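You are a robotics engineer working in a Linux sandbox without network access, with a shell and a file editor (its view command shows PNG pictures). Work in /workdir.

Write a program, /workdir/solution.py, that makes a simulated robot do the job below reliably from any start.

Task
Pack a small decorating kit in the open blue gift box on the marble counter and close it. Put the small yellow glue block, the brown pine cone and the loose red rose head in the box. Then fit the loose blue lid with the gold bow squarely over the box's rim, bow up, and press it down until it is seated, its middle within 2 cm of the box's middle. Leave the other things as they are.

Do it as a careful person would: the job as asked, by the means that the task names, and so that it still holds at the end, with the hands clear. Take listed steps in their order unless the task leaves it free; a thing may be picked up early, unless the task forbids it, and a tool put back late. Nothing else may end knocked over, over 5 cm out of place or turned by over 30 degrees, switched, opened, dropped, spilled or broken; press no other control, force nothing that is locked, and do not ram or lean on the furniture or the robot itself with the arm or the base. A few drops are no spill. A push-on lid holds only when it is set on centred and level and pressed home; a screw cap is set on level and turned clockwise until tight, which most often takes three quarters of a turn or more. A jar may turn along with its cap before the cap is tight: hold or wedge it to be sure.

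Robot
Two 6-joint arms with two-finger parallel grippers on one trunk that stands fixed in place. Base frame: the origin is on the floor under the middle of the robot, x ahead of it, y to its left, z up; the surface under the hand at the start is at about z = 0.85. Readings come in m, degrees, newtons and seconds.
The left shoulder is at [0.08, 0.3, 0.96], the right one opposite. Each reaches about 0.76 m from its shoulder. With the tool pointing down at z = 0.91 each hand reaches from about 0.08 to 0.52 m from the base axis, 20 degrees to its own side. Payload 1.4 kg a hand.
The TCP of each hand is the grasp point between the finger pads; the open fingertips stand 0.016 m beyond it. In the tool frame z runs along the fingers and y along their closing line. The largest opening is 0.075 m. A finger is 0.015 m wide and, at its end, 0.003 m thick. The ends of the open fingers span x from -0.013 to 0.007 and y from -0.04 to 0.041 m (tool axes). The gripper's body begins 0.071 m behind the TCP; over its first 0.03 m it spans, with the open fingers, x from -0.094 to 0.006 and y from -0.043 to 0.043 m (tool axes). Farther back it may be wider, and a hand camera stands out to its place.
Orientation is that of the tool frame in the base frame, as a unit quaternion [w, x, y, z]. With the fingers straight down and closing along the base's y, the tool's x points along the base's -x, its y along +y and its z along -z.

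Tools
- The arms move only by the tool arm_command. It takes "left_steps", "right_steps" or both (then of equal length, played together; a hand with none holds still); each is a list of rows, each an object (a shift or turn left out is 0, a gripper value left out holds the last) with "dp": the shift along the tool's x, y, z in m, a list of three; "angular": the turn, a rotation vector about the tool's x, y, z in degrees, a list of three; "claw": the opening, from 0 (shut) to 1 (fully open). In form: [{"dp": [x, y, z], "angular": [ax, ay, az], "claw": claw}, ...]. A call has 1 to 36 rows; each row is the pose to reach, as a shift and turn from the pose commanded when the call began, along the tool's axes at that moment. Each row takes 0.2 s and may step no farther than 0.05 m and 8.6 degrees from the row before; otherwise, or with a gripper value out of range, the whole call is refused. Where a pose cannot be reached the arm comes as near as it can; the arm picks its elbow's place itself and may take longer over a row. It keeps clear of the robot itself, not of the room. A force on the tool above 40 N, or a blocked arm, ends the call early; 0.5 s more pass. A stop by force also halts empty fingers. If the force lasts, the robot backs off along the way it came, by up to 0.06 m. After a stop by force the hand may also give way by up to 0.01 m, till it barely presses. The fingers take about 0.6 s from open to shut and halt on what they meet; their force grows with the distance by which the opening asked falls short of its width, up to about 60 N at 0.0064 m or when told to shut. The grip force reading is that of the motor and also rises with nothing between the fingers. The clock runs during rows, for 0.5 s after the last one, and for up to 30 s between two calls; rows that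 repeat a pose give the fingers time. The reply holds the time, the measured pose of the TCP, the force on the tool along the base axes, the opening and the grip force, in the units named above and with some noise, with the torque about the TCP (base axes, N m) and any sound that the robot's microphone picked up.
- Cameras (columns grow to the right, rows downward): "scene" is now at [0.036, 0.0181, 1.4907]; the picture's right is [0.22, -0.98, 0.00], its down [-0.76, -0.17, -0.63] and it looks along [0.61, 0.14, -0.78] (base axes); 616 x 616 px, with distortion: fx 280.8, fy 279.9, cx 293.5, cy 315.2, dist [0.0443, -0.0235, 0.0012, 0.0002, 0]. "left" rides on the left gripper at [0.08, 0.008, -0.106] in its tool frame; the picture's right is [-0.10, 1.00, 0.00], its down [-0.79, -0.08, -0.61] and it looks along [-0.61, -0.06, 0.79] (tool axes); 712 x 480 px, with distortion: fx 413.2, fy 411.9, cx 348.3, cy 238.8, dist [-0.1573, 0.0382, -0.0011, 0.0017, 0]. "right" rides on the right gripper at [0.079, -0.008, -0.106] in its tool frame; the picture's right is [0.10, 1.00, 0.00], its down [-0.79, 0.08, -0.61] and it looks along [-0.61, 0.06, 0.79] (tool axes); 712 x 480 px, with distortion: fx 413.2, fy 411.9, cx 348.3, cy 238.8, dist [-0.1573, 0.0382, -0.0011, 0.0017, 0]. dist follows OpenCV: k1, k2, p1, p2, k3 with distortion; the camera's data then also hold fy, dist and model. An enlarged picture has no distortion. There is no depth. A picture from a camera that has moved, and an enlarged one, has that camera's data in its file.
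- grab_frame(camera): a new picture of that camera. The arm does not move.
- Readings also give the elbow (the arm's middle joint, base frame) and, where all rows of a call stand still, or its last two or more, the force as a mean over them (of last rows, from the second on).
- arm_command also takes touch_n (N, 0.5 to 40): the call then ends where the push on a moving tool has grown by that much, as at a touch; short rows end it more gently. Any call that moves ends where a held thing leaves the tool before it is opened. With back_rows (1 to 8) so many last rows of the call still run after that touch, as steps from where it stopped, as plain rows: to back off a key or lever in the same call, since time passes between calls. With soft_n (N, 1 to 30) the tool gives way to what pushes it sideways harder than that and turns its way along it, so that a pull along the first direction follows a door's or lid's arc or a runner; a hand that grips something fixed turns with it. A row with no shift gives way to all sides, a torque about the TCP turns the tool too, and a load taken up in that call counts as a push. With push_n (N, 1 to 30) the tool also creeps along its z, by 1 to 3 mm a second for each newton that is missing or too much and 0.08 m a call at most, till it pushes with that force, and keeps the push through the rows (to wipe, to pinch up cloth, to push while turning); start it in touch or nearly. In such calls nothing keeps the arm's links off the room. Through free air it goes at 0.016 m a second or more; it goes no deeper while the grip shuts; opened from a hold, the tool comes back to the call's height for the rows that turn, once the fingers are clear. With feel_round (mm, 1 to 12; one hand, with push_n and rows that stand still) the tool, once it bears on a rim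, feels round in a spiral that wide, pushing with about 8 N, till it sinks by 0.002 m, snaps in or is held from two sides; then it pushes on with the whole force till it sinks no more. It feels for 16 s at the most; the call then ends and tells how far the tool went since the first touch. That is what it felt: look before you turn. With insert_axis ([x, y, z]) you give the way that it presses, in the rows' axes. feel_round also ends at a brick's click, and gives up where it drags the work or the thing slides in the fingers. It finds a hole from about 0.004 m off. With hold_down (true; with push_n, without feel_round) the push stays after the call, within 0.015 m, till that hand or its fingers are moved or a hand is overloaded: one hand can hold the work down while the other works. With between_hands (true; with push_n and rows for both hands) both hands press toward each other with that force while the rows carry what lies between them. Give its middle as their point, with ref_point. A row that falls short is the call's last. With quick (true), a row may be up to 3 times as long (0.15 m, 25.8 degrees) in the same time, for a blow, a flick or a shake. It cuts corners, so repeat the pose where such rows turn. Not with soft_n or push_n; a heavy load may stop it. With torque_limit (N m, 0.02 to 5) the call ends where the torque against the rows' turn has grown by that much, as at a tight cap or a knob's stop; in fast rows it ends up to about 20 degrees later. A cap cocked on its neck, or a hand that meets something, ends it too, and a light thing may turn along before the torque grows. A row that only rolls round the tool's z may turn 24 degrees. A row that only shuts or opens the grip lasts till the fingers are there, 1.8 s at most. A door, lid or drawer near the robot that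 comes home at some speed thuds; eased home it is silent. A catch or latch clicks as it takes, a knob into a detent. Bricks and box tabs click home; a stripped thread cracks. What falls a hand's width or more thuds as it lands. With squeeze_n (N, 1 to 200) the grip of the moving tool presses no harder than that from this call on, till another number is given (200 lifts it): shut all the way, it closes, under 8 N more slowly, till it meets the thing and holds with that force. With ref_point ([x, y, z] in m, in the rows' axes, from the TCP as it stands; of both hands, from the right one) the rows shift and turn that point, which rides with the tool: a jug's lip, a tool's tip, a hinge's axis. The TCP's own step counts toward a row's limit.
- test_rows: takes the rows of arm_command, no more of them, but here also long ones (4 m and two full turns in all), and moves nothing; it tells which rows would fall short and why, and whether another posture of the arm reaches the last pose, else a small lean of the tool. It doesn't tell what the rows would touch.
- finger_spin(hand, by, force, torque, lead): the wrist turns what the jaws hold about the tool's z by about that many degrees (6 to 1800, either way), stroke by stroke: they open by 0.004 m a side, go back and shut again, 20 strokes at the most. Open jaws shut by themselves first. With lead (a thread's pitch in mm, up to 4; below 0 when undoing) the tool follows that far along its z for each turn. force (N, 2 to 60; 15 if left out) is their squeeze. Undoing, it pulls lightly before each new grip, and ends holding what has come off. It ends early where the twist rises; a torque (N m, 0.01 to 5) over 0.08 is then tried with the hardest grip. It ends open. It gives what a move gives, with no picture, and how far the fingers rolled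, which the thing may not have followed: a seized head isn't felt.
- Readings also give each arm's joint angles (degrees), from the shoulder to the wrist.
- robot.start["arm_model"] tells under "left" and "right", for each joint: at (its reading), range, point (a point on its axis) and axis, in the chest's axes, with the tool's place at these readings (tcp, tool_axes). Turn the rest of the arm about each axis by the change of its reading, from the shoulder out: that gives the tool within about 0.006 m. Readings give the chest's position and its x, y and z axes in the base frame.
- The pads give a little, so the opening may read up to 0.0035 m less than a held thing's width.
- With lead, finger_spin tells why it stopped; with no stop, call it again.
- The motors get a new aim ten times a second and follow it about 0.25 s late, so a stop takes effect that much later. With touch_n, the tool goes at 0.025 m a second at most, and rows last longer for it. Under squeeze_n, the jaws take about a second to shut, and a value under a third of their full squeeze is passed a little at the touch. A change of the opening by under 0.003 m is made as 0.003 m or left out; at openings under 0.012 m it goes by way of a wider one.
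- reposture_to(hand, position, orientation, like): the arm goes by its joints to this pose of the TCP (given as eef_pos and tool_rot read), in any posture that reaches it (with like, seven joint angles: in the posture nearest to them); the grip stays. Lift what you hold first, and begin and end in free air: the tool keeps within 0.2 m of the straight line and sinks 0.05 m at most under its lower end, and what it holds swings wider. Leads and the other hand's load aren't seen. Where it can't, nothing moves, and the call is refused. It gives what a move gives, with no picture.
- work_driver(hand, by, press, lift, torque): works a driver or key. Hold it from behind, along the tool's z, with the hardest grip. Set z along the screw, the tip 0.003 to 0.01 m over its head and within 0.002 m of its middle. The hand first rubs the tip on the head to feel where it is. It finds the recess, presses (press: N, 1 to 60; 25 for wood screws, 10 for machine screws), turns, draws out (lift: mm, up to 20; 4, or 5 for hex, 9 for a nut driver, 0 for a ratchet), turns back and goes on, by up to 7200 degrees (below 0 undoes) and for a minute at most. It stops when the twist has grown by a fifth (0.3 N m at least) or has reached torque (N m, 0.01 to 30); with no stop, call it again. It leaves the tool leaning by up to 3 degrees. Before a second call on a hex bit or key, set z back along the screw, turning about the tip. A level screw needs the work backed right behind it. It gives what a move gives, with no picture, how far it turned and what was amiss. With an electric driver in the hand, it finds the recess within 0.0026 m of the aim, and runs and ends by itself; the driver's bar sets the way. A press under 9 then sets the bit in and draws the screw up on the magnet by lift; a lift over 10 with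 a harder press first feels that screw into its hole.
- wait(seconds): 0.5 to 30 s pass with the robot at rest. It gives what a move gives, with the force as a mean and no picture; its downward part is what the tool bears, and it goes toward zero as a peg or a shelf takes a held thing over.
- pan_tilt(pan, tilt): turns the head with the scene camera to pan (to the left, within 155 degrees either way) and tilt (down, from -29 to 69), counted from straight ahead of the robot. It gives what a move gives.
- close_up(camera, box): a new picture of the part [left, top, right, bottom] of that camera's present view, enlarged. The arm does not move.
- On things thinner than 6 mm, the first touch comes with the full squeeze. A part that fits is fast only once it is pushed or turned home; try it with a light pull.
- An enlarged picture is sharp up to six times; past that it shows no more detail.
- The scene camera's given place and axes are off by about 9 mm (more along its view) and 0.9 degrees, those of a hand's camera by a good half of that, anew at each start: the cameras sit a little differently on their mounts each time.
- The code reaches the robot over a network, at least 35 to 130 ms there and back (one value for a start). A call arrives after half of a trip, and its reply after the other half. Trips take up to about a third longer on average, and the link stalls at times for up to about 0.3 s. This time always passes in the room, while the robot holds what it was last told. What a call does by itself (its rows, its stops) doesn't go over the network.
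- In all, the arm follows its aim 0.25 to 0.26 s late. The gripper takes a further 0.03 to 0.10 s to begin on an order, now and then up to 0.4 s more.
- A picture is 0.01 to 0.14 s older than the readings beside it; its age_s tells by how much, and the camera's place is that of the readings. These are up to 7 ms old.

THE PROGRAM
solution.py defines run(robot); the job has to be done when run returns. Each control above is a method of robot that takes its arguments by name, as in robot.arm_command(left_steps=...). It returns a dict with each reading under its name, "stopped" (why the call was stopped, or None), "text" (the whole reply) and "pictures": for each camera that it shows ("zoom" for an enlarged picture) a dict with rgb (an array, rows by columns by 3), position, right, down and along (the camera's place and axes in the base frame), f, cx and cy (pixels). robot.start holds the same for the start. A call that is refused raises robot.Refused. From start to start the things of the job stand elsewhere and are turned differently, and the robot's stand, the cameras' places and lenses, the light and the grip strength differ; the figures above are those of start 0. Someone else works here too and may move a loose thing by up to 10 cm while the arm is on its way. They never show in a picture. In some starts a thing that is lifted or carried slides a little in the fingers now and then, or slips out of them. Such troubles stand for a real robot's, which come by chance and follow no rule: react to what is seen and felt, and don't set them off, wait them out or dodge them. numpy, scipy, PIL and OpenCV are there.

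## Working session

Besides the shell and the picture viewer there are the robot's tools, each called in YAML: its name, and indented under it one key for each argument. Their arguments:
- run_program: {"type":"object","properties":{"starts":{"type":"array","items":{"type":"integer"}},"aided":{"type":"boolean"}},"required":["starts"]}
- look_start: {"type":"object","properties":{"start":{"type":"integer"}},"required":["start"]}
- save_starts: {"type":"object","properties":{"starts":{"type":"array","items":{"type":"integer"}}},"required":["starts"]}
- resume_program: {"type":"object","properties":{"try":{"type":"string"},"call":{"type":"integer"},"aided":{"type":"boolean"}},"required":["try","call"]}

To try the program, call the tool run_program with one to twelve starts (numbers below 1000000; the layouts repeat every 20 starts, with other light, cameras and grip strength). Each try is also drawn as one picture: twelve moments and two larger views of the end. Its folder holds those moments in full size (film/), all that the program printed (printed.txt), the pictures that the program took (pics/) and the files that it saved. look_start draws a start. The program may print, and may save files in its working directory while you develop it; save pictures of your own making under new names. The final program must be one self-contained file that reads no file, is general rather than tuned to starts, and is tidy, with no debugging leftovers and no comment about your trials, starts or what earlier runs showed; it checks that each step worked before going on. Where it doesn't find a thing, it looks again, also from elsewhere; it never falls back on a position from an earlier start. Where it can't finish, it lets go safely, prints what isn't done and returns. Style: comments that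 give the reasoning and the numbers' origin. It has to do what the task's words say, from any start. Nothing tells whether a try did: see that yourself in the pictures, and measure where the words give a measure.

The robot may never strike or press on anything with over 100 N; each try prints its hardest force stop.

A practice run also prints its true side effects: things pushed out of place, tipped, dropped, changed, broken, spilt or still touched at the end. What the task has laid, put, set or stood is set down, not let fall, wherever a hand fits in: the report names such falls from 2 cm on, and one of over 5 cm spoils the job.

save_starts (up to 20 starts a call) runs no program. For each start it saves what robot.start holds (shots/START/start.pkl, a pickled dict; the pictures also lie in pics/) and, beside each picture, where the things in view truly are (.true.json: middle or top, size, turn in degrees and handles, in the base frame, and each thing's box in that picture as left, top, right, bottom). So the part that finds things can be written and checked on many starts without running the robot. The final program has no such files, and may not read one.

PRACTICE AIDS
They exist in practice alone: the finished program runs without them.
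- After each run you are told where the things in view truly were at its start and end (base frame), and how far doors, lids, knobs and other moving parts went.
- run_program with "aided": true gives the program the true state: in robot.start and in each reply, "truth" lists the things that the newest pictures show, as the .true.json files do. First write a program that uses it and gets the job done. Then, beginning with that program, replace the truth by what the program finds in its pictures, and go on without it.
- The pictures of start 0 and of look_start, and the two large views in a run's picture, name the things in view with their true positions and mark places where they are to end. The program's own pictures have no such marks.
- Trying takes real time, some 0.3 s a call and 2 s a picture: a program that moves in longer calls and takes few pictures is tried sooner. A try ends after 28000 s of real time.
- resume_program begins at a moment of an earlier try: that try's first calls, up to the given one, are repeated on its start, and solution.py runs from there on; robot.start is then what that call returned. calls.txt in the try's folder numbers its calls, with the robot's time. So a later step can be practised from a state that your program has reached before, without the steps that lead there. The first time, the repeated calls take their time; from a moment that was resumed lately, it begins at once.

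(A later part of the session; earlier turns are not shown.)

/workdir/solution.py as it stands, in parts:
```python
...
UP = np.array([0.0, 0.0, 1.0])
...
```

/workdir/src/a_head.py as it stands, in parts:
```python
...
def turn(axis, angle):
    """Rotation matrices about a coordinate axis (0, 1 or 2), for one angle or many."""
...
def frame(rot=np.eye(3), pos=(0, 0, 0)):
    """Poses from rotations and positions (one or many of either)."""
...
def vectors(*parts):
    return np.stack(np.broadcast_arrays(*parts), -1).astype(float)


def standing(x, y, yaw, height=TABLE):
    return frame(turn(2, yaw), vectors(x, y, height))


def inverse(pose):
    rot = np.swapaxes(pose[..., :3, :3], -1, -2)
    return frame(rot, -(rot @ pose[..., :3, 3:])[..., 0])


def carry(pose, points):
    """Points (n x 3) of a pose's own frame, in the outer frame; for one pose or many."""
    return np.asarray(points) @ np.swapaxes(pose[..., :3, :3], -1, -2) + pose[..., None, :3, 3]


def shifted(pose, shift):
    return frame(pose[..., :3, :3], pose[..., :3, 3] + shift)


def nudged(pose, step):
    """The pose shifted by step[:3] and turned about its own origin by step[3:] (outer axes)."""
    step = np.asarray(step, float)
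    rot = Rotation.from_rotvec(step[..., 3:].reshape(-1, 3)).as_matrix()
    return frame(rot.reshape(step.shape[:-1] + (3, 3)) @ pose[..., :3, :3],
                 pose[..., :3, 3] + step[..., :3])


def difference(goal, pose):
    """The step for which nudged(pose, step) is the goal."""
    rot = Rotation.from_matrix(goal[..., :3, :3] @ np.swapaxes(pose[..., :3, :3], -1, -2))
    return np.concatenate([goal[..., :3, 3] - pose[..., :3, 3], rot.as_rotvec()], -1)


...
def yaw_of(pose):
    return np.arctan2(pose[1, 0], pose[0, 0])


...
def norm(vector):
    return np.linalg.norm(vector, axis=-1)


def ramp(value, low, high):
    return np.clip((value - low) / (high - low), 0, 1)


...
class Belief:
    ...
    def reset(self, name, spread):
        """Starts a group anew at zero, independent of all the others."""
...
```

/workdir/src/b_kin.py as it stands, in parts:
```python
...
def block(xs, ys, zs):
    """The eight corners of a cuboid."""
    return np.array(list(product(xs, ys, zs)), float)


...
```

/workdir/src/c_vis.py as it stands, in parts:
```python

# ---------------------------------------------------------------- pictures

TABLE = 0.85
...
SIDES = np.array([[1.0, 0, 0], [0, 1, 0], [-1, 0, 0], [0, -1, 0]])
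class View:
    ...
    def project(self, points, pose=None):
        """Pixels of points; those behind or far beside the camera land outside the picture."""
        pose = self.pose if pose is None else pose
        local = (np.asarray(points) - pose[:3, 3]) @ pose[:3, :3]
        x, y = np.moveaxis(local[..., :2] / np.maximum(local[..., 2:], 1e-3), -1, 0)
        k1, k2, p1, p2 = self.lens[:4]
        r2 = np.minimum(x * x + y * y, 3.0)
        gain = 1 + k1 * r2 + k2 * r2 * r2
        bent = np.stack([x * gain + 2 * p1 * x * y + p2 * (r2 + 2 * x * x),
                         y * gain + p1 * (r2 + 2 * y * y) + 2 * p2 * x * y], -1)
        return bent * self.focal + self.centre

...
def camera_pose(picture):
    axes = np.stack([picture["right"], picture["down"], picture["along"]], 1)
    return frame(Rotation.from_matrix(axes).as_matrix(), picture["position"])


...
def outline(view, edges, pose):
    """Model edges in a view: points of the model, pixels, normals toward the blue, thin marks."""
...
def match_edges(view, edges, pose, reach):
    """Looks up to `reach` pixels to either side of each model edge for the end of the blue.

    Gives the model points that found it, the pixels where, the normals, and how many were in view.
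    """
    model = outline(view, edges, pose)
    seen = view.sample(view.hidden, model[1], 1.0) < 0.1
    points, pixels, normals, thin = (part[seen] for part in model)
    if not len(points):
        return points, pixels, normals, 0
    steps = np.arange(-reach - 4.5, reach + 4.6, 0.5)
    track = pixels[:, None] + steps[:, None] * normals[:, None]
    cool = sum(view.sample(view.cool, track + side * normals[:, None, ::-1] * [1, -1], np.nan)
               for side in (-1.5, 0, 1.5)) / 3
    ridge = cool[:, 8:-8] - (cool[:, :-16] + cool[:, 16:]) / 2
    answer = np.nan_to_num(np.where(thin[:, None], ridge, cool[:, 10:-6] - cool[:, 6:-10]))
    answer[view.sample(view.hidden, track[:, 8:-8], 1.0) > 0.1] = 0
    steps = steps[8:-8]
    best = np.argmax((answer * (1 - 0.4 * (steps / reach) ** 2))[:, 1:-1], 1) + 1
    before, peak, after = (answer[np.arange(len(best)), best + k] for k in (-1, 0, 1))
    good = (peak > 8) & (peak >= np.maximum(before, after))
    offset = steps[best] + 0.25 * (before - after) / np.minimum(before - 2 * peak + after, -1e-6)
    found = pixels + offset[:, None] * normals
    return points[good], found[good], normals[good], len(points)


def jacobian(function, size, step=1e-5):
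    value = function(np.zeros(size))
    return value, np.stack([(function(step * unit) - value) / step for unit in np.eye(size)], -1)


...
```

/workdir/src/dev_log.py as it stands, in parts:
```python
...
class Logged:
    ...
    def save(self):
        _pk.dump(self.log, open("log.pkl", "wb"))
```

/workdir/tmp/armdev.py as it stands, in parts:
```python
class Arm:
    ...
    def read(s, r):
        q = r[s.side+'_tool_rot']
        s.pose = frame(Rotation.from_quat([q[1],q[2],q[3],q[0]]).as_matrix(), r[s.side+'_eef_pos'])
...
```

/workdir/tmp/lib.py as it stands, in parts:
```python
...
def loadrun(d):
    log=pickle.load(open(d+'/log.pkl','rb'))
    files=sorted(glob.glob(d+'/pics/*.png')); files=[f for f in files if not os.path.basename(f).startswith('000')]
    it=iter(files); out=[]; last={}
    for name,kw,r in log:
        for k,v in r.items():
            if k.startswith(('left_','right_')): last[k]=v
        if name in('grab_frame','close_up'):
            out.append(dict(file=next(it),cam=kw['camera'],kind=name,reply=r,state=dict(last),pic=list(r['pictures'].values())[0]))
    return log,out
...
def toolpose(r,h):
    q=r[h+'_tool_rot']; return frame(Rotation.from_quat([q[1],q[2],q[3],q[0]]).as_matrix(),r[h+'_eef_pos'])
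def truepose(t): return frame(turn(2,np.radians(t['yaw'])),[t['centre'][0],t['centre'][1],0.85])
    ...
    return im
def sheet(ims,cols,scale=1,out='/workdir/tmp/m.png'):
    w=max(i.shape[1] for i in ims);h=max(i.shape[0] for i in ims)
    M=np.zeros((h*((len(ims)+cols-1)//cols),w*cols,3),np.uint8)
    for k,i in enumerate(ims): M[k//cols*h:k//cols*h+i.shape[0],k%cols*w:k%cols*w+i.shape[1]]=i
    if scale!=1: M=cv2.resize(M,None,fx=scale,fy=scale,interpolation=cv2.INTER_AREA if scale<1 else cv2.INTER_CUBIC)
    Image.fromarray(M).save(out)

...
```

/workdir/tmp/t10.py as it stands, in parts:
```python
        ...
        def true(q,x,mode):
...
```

```bash
cd /workdir && cat > src/c_things.py <<'E'


# ---------------------------------------------------------------- the things

# All sizes are measured on calibrated pictures. A thing's origin is the middle of its foot.
BOX_HALF, BOX_WALL, BOX_HIGH, BOX_FLOOR = 0.0654, 0.00135, 0.0966, 0.004
LID_HALF, LID_HIGH, LID_BEVEL, LID_CORNER = 0.0695, 0.0296, 0.0016, 0.0044
RIBBON_HALF, RIBBON_TOP = 0.0091, 0.0303     # the lid's ribbon runs along the lid's x
BOW_SKEW = 9 * DEGREE                        # the loops do not lie quite square to the ribbon
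BOW = carry(frame(turn(2, BOW_SKEW)), block((-0.01, 0.01), (-0.042, 0.042), (LID_HIGH, 0.052)))


def rings(*sections):
    """Points on a round body, from its heights and radii."""
    angles = np.arange(12) * np.pi / 6
    return np.concatenate([vectors(r * np.cos(angles), r * np.sin(angles), z) for z, r in sections])


class Thing:
    """A thing of the job: its shape and colour, and the estimate of where it is."""

    period = 0.0      # it looks the same after this turn; 0 if round
    edges = None      # for the exact fit of its pose

    def __init__(self, belief):
        self.belief, self.anchor, self.holder, self.packed = belief, None, None, False

    @property
    def pose(self):
        pose = nudged(self.anchor, self.belief[self.name])
        return self.holder.tool @ pose if self.holder else pose

    @property
    def middle(self):
        return self.pose[:3, 3] + self.high / 2 * self.pose[:3, 2]

    def stand(self, pose, spread=0.05, height=TABLE):
        """Starts the estimate anew, with the thing standing level near a pose."""
        self.anchor, self.holder = standing(*pose[:2, 3], yaw_of(pose), height), None
        self.belief.reset(self.name, [spread, spread, 0, 0, 0, 10 * spread])

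    def free(self, pose, spread, holder=None):
        """The same for a thing that may lie anyhow, or that rides in a hand."""
        self.anchor, self.holder = inverse(holder.tool) @ pose if holder else pose, holder
        self.belief.reset(self.name, np.repeat([spread, 20 * spread], 3))

    def patches(self, eye):
        """Convex pieces that show the thing's colour to an eye, and pieces that interrupt it."""
        return [self.hull], []


class Glue(Thing):
    name, colour, period = "glue block", "yellow", np.pi / 2
    half, high, corner = 0.02, 0.022, 0.004
    hull = np.r_[block((-0.02, 0.02), (-0.017, 0.017), (0.003, 0.019)),
                 block((-0.017, 0.017), (-0.02, 0.02), (0.003, 0.019)),
                 block((-0.017, 0.017), (-0.017, 0.017), (0, 0.022))]
    # Where to grip: height of the grip, most bank of the closing line, and squeeze.
    waist, bank, squeeze = 0.013, 5 * DEGREE, 10.0


class Cone(Thing):
    name, colour = "pine cone", "brown"
    half, high, corner = 0.022, 0.056, 0.022
    hull = rings((0.002, 0.013), (0.014, 0.02), (0.03, 0.018), (0.046, 0.011), (0.056, 0.003))
    waist, bank, squeeze = 0.024, 10 * DEGREE, 10.0


class Rose(Thing):
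    name, colour = "rose head", "red"
    half, high, corner = 0.02, 0.034, 0.02      # with its sepals
    hull = rings((0.003, 0.005), (0.008, 0.011), (0.017, 0.014), (0.026, 0.011), (0.031, 0.005))
    waist, bank, squeeze = 0.017, 15 * DEGREE, 4.0   # plants bruise from about 7 N on


def along(first, last, inward, count):
    """Samples of a straight edge: rows of point, direction and way to the blue side."""
    points = first + np.linspace(0.05, 0.95, count)[:, None] * (last - first)
    return np.c_[points, np.tile(np.r_[(last - first) / norm(last - first), inward], (count, 1))]


class Box(Thing):
    name, colour, period = "gift box", "blue", np.pi / 2
    half, high, corner = BOX_HALF, BOX_HIGH, 0.0
    hull = block((-half, half), (-half, half), (0, high))

    def patches(self, eye):
        return [self.hull[self.hull @ out > 0] for out in SIDES if eye @ out > BOX_HALF], []

    def edges(self, eye):
        """The edges where the box's blue ends, seen from an eye in the box's frame.

        A far wall shows only its thin blue rim; it is marked by having no blue side.
        """
        facing = SIDES @ eye > BOX_HALF
        rows, top = [], BOX_HIGH * UP
        for k, out in enumerate(SIDES):
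            side = SIDES[(k + 1) % 4]
            left, right = BOX_HALF * (out - side), BOX_HALF * (out + side)
            if facing[k]:
                inner = 1 - BOX_WALL / BOX_HALF
                rows.append(along(inner * left + top, inner * right + top, out - UP, 30))
                rows.append(along(left, right, UP, 16))
            else:
                rows.append(along(left + top, right + top, 0 * out, 30))
            if facing[k] != facing[(k + 1) % 4]:
                rows.append(along(right, right + top, -(out + side), 18))
        return np.concatenate(rows)


class Lid(Thing):
    name, colour, period = "lid", "blue", np.pi
    half, high, corner = LID_HALF, LID_HIGH, LID_CORNER
    hull = block((-half, half), (-half, half), (0, high))

    def patches(self, eye):
        return [self.hull], [block((-LID_HALF, LID_HALF), (-RIBBON_HALF, RIBBON_HALF), [LID_HIGH]),
                             BOW]

    def edges(self, eye):
        """The same as for the box; the lid's top and corners are bevelled."""
        facing = SIDES @ eye > LID_HALF
        rows, core = [], LID_HALF - LID_BEVEL
        for k, out in enumerate(SIDES):
            side = SIDES[(k + 1) % 4]
            if facing[k]:
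                middle, inward = LID_HALF * out, UP
            elif (eye - core * out - LID_HIGH * UP) @ (out + UP) > 0:
                middle, inward = LID_HALF * out + (LID_HIGH - LID_BEVEL) * UP, UP - out
            else:
                middle, inward = core * out + LID_HIGH * UP, -out
            edge = along(middle - core * side, middle + core * side, inward, 30)
            rows.append(edge[abs(edge[:, 1]) > RIBBON_HALF + 0.003])
            if facing[k] != facing[(k + 1) % 4]:
                near, far = (out, side) if facing[k] else (side, out)
                if (eye - LID_HALF * near - core * far) @ (near + far) > 0:
                    near, far = far, near
                corner = LID_HALF * near + (LID_HALF - LID_CORNER) * far
                rows.append(along(corner, corner + (LID_HIGH - LID_BEVEL) * UP, -(out + side), 6))
        if eye[2] > 2 * LID_HIGH:
            for end, out in product(SIDES[::2], SIDES[1::2]):
                start = RIBBON_HALF * out + RIBBON_TOP * UP
                rows.append(along(start + 0.02 * end, start + core * end, out, 8))
        return np.concatenate(rows)
E
cat > src/d_vis.py <<'E'


# ---------------------------------------------------------------- pictures

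def camera_pose(picture):
    """A picture's camera as the robot tells it (x right, y down, z along)."""
    axes = np.stack([picture["right"], picture["down"], picture["along"]], 1)
    return frame(Rotation.from_matrix(axes).as_matrix(), picture["position"])


class View:
    """A picture with its lens; `camera` gives the camera's pose under the present belief."""

    def __init__(self, picture, camera):
        self.rgb = cv2.GaussianBlur(np.float32(picture["rgb"])[..., :3], (0, 0), 0.8)
        self.focal = np.array([picture["f"], picture.get("fy", picture["f"])])
        self.centre = np.array([picture["cx"], picture["cy"]])
        self.lens = np.array(picture.get("dist", np.zeros(5)), float)
        self.camera, self.pose = camera, camera()
        self.cool = self.rgb[..., 2] - self.rgb[..., 0]
        self.hidden = np.zeros(self.cool.shape, np.float32)

    def project(self, points, pose=None):
        """Pixels of points; those behind or far beside the camera land outside the picture."""
        pose = self.pose if pose is None else pose
        local = (np.asarray(points) - pose[:3, 3]) @ pose[:3, :3]
        x, y = np.moveaxis(local[..., :2] / np.maximum(local[..., 2:], 1e-3), -1, 0)
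        k1, k2, p1, p2 = self.lens[:4]
        r2 = np.minimum(x * x + y * y, 3.0)
        gain = 1 + k1 * r2 + k2 * r2 * r2
        bent = vectors(x * gain + 2 * p1 * x * y + p2 * (r2 + 2 * x * x),
                       y * gain + p1 * (r2 + 2 * y * y) + 2 * p2 * x * y)
        return np.clip(bent, -10, 10) * self.focal + self.centre

    def on_level(self, pixel, height):
        """Where the ray through a pixel meets a level plane."""
        flat = cv2.undistortPointsIter(np.reshape((pixel - self.centre) / self.focal, (1, 1, 2)),
                                       np.eye(3), self.lens, None, None, (3, 30, 1e-8))
        ray, eye = self.pose[:3, :3] @ np.r_[flat.ravel(), 1], self.pose[:3, 3]
        return eye + ray * (height - eye[2]) / min(ray[2], -1e-3)

    def eye_in(self, pose):
        return carry(inverse(pose), [self.pose[:3, 3]])[0]

    def sample(self, layer, pixels, outside=0.0):
        pixels = np.asarray(pixels, np.float32)
        flat = pixels.reshape(-1, 2)
        padded = np.resize(flat, (-(-len(flat) // 512), 512, 2))     # OpenCV limits a map's sides
        values = cv2.remap(layer, padded, None, cv2.INTER_LINEAR,
                           borderMode=cv2.BORDER_CONSTANT, borderValue=outside)
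        return values.ravel()[:len(flat)].reshape(pixels.shape[:-1])

    def hide(self, pieces):
        """Marks what convex pieces cover, with a few pixels to spare, as the hidden part."""
        mask = np.zeros(self.cool.shape, np.uint8)
        for piece in pieces:
            ahead = piece[(piece - self.pose[:3, 3]) @ self.pose[:3, 2] > 0.02]
            if len(ahead):
                cv2.fillConvexPoly(mask, cv2.convexHull(np.int32(self.project(ahead))), 1)
        self.hidden = np.float32(cv2.dilate(mask, np.ones((9, 9))))

    @cached_property
    def counter(self):
        """The marble's colour in this picture; light and colour cast are judged against it."""
        red, green, blue = np.moveaxis(self.rgb, -1, 0)
        beige = (red > green) & (green > 1.12 * blue) & (red < 1.9 * blue) & (green > 70)
        return np.median(self.rgb[beige], 0) if beige.mean() > 0.02 else np.array([160, 140, 110])

    def colour(self, name):
        """How surely (0 to 1) each pixel has a colour. The ramps lie midway to the look-alikes."""
        red, green, blue = np.moveaxis(np.log((self.rgb + 8) / (self.counter + 8)), -1, 0)
        if name == "blue":      # but not the teal of a tape dispenser
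            return ramp(blue - red, 0.35, 0.6) * ramp(2 * green - red - blue, 0.25, 0.05)
        if name == "yellow":    # bright, and not the green of a leaf
            return (ramp((red + green) / 2 - blue, 0.1, 0.28) * ramp(red, -0.25, 0)
                    * ramp(red - green, -0.2, -0.1))
        if name == "brown":     # dark, warmer than the grey gripper, and not red
            return (ramp(green, -0.35, -0.7) * ramp(red - blue, -0.1, 0.12)
                    * ramp(red - green, 0.8, 0.55))
        return ramp(red - green, 0.55, 0.9) * ramp(red, -1.2, -0.8)


class Match:
    """The best of some poses of a thing, each slid over a view by up to `reach` metres.

    `score` is the share of the thing's colour in its outline less that in a band round it;
    `seen` is the share of the outline that is not hidden. `layer` holds the colour, centred on
    zero so that hidden pixels count neither way.
    """

    def __init__(self, view, layer, thing, poses, reach):
        self.score, self.seen, self.pose = 0.0, 0.0, poses[0]
        middle = poses[0, :3, 3] + thing.high / 2 * UP
        centre = view.project(middle)
        # The picture is resampled so that the thing spans 48 cells.
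        cell = abs(view.project(carry(poses[0], thing.hull)) - centre).max() / 24
        slide = int(min(reach * view.focal[0] / norm(middle - view.pose[:3, 3]) / cell, 150)) + 1
        steps = np.arange(-32 - slide, 33 + slide) * cell
        grid = centre + vectors(steps, steps[:, None])
        window = view.sample(layer, grid)
        if window.max() < 0.25:
            return
        for pose in poses:
            inside = np.zeros((65, 65), np.uint8)
            for value, pieces in zip((1, 0), thing.patches(view.eye_in(pose))):
                for piece in pieces:
                    cells = (view.project(carry(pose, piece)) - centre) / cell + 32
                    cv2.fillConvexPoly(inside, cv2.convexHull(np.int32(16 * cells)), value, 8, 4)
            band = cv2.dilate(inside, np.ones((9, 9))) - inside
            kernel = np.float32(inside / max(inside.sum(), 1) - band / max(band.sum(), 1))
            _, score, _, (u, v) = cv2.minMaxLoc(cv2.matchTemplate(window, kernel, cv2.TM_CCORR))
            if score > self.score:
                covered = view.sample(view.hidden, grid[v:v + 65, u:u + 65][inside > 0], 1.0)
                self.score, self.seen, self.pixel = score, 1 - covered.mean(), grid[v + 32, u + 32]
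                self.pose = shifted(pose, view.on_level(self.pixel, middle[2]) - middle)


def match_edges(view, thing, pose, reach):
    """Looks up to `reach` pixels to either side of each model edge for the end of the blue.

    Gives the model points that found it, the pixels where, the normals, and how many were in view.
    """
    rows = thing.edges(view.eye_in(pose))
    rows = rows[view.sample(view.hidden, view.project(carry(pose, rows[:, :3])), 1.0) < 0.1]
    points, thin = rows[:, :3], ~rows[:, 6:].any(1)
    if not len(rows):
        return points, None, None, 0
    pixels, ahead, inward = (view.project(carry(pose, points + 0.001 * step))
                             for step in (0, rows[:, 3:6], rows[:, 6:]))
    tangents = (ahead - pixels) / (norm(ahead - pixels)[:, None] + 1e-9)
    normals = tangents[:, ::-1] * [1, -1]
    normals[np.sum(normals * (inward - pixels), 1) < 0] *= -1
    steps = np.arange(-reach - 4.5, reach + 4.6, 0.5)
    track = pixels[:, None] + steps[:, None] * normals[:, None]
    cool = sum(view.sample(view.cool, track + side * tangents[:, None], np.nan)
               for side in (-1.5, 0, 1.5)) / 3
    # A thin rim is a ridge over 4 pixels to either side, any other edge a step over 1.
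    ridge = cool[:, 8:-8] - (cool[:, :-16] + cool[:, 16:]) / 2
    answer = np.nan_to_num(np.where(thin[:, None], ridge, cool[:, 10:-6] - cool[:, 6:-10]))
    answer[view.sample(view.hidden, track[:, 8:-8], 1.0) > 0.1] = 0
    steps = steps[8:-8]
    best = np.argmax((answer * (1 - 0.4 * (steps / reach) ** 2))[:, 1:-1], 1) + 1
    before, peak, after = (answer[np.arange(len(best)), best + k] for k in (-1, 0, 1))
    good = (peak > 8) & (peak >= np.maximum(before, after))       # 8 levels: above the grain
    offset = steps[best] + 0.25 * (before - after) / np.minimum(before - 2 * peak + after, -1e-6)
    found = pixels + offset[:, None] * normals
    return points[good], found[good], normals[good], len(points)


class Fit:
    """The pose of the box or the lid, refined on its edges in a view.

    `share` is the part of the edges in view that the picture bears out, `count` their number,
    `weight` the information matrix of the pose (for nudged steps, at one pixel of noise).
    """

    def __init__(self, view, thing, pose, reach=14):
        guess, prior = pose, np.repeat([0.01, 0.05], 3) ** -2.0
        self.pose, self.share, self.count, self.weight = pose, 0.0, 0, np.zeros((6, 6))
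        for width in (reach, 0.7 * reach, 0.5 * reach, max(reach / 3, 3), 3, 2, 2):
            points, found, normals, total = match_edges(view, thing, pose, width)
            if len(points) < 12:
                return
            for _ in range(3):
                miss, slope = jacobian(lambda step: np.sum(
                    (view.project(carry(nudged(pose, step), points)) - found) * normals, 1), 6)
                trust = 1 / (1 + (3 * miss / width) ** 2) / max(width / 3, 1) ** 2
                weight = slope.T @ (slope * trust[:, None])
                pull = slope.T @ (trust * miss) + prior * difference(pose, guess)
                pose = nudged(pose, -np.linalg.solve(weight + np.diag(prior), pull))
        self.pose, self.weight = pose, weight
        self.count = int(np.sum(abs(miss) < 1))
        self.share = self.count / total


def fingertip(sign):
    """The corner of an open finger that its hand's camera sees as the tip, in tool axes."""
    return np.array([0.007, sign * (OPEN / 2 + 0.00125), 0.014])


def find_tip(view, tool, sign):
    """The pixel of an open fingertip, or None where something dark behind it spoils its outline."""
    tip, root = view.project(carry(tool, [fingertip(sign), [0, sign * (OPEN / 2 + 0.004), -0.035]]))
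    light = view.rgb.mean(2) + 3 * np.maximum(view.cool + 5, 0)       # blue counts as light
    (u, v), (left, top) = np.int32(root), np.int32(tip) - 50
    dark = np.percentile(light[v - 15:v + 15, u - 15:u + 15], 70)
    back = min(np.median(light[top:top + 40, left + 20:left + 80]), 3 * dark)
    mask = np.zeros(light.shape, np.uint8)
    window = np.s_[top:, min(left, u - 20):max(left + 100, u + 20)]
    mask[window] = light[window] < (dark + back) / 2
    labels = cv2.connectedComponents(cv2.morphologyEx(mask, cv2.MORPH_OPEN, np.ones((5, 5))))[1]
    if not labels[v, u] or back < 1.5 * dark:
        return None
    rows, columns = np.nonzero(labels == labels[v, u])
    below = rows - rows.min()
    widths = np.array([np.sum(below == k) for k in (5, 15, 30)])
    if np.any(abs(widths - [12.5, 21.5, 33.5]) > [3, 4, 6]):          # the taper of a clean tip
        return None
    return np.array([columns[below < 8].mean(), rows.min()])
E
rm src/c_vis.py
cat > tmp/lib2.py <<'E'
import glob,json,pickle,os,re,time,sys
from PIL import Image
for f in sorted(glob.glob('/workdir/src/[a-z]_*.py')): exec(compile(open(f).read(),f,'exec'))
np.set_printoptions(suppress=True,linewidth=200,precision=2)
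def loadpic(path):
    p=json.load(open(path[:-4]+'.json')); p['rgb']=np.array(Image.open(path).convert('RGB')); return p
def loadrun(d):
    log=pickle.load(open(d+'/log.pkl','rb'))
    files=sorted(glob.glob(d+'/pics/*.png')); files=[f for f in files if not os.path.basename(f).startswith('000')]
    it=iter(files); out=[]; last={}
    for name,kw,r in log:
        for k,v in r.items():
            if k.startswith(('left_','right_')): last[k]=v
        if name in('grab_frame','close_up'):
            out.append(dict(file=next(it),cam=kw['camera'],kind=name,reply=r,state=dict(last),pic=list(r['pictures'].values())[0]))
    return log,out
def getpic(e):
    p=dict(e['pic']); p['rgb']=np.array(Image.open(e['file']).convert('RGB')); return p
def toolpose(r,h):
    q=r[h+'_tool_rot']; return frame(Rotation.from_quat([q[1],q[2],q[3],q[0]]).as_matrix(),r[h+'_eef_pos'])
def truepose(t): return standing(t['centre'][0],t['centre'][1],np.radians(t['yaw']+90*(t['name']=='box lid')))
def truth(s): return {t['name'].replace('box lid','lid'):t for f in glob.glob(f'/workdir/shots/{s}/pics/*.true.json') for t in json.load(open(f))['things']}
def toldview(p): return View(p,lambda:camera_pose(p))
STARTS=[s for s in range(20) if s!=3]
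def sheet(ims,cols,scale=1,out='/workdir/tmp/m.png'):
    w=max(i.shape[1] for i in ims);h=max(i.shape[0] for i in ims)
    M=np.zeros((h*((len(ims)+cols-1)//cols),w*cols,3),np.uint8)
    for k,i in enumerate(ims): M[k//cols*h:k//cols*h+i.shape[0],k%cols*w:k%cols*w+i.shape[1]]=i
    if scale!=1: M=cv2.resize(M,None,fx=scale,fy=scale,interpolation=cv2.INTER_AREA if scale<1 else cv2.INTER_CUBIC)
    Image.fromarray(M).save(out)
def layers(v):
    im=np.zeros(v.rgb.shape,np.float32)+30
    for n,c in dict(blue=(0,80,255),yellow=(255,255,0),brown=(0,255,160),red=(255,0,0)).items(): im+=v.colour(n)[...,None]*np.array(c)
    return im.clip(0,255).astype(np.uint8)
E
cat > tmp/t16.py <<'E'
exec(open('/workdir/tmp/lib2.py').read())
ims=[]
for s in (0,5,9,12,13,14):
    v=toldview(loadpic(f'/workdir/shots/{s}/pics/000_scene.png')); print(v.counter)
    ims+=[v.rgb.astype(np.uint8)[180:440,150:550],layers(v)[180:440,150:550]]
for s in (0,10,17):
    log,pics=loadrun(f'/workdir/runs/003_start{s}')
    for e in [e for e in pics if e['cam']=='right'][2:9:2]:
        v=toldview(getpic(e)); print(v.counter); ims+=[cv2.resize(v.rgb.astype(np.uint8),(400,260)),cv2.resize(layers(v),(400,260))]
sheet(ims,6,0.8)
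E
python tmp/t16.py
```

```text
[154.05 133.48 101.74]
[171.24 153.71 116.95]
[170.07 137.7  102.07]
[146.32 128.23 104.29]
[173.53 151.06 118.18]
[150.82 131.76 102.42]
[181.   156.61 120.13]
[178.91 155.21 118.37]
[159.45 139.53 105.53]
[172.83 148.96 110.91]
[202.46 167.49 123.01]
[184.08 151.97 110.61]
[200.17 164.79 124.04]
[177.65 147.18 110.39]
[177.   155.32 120.54]
[175.7  154.03 119.23]
[198.1  174.28 137.79]
[198.51 174.37 137.2 ]
```

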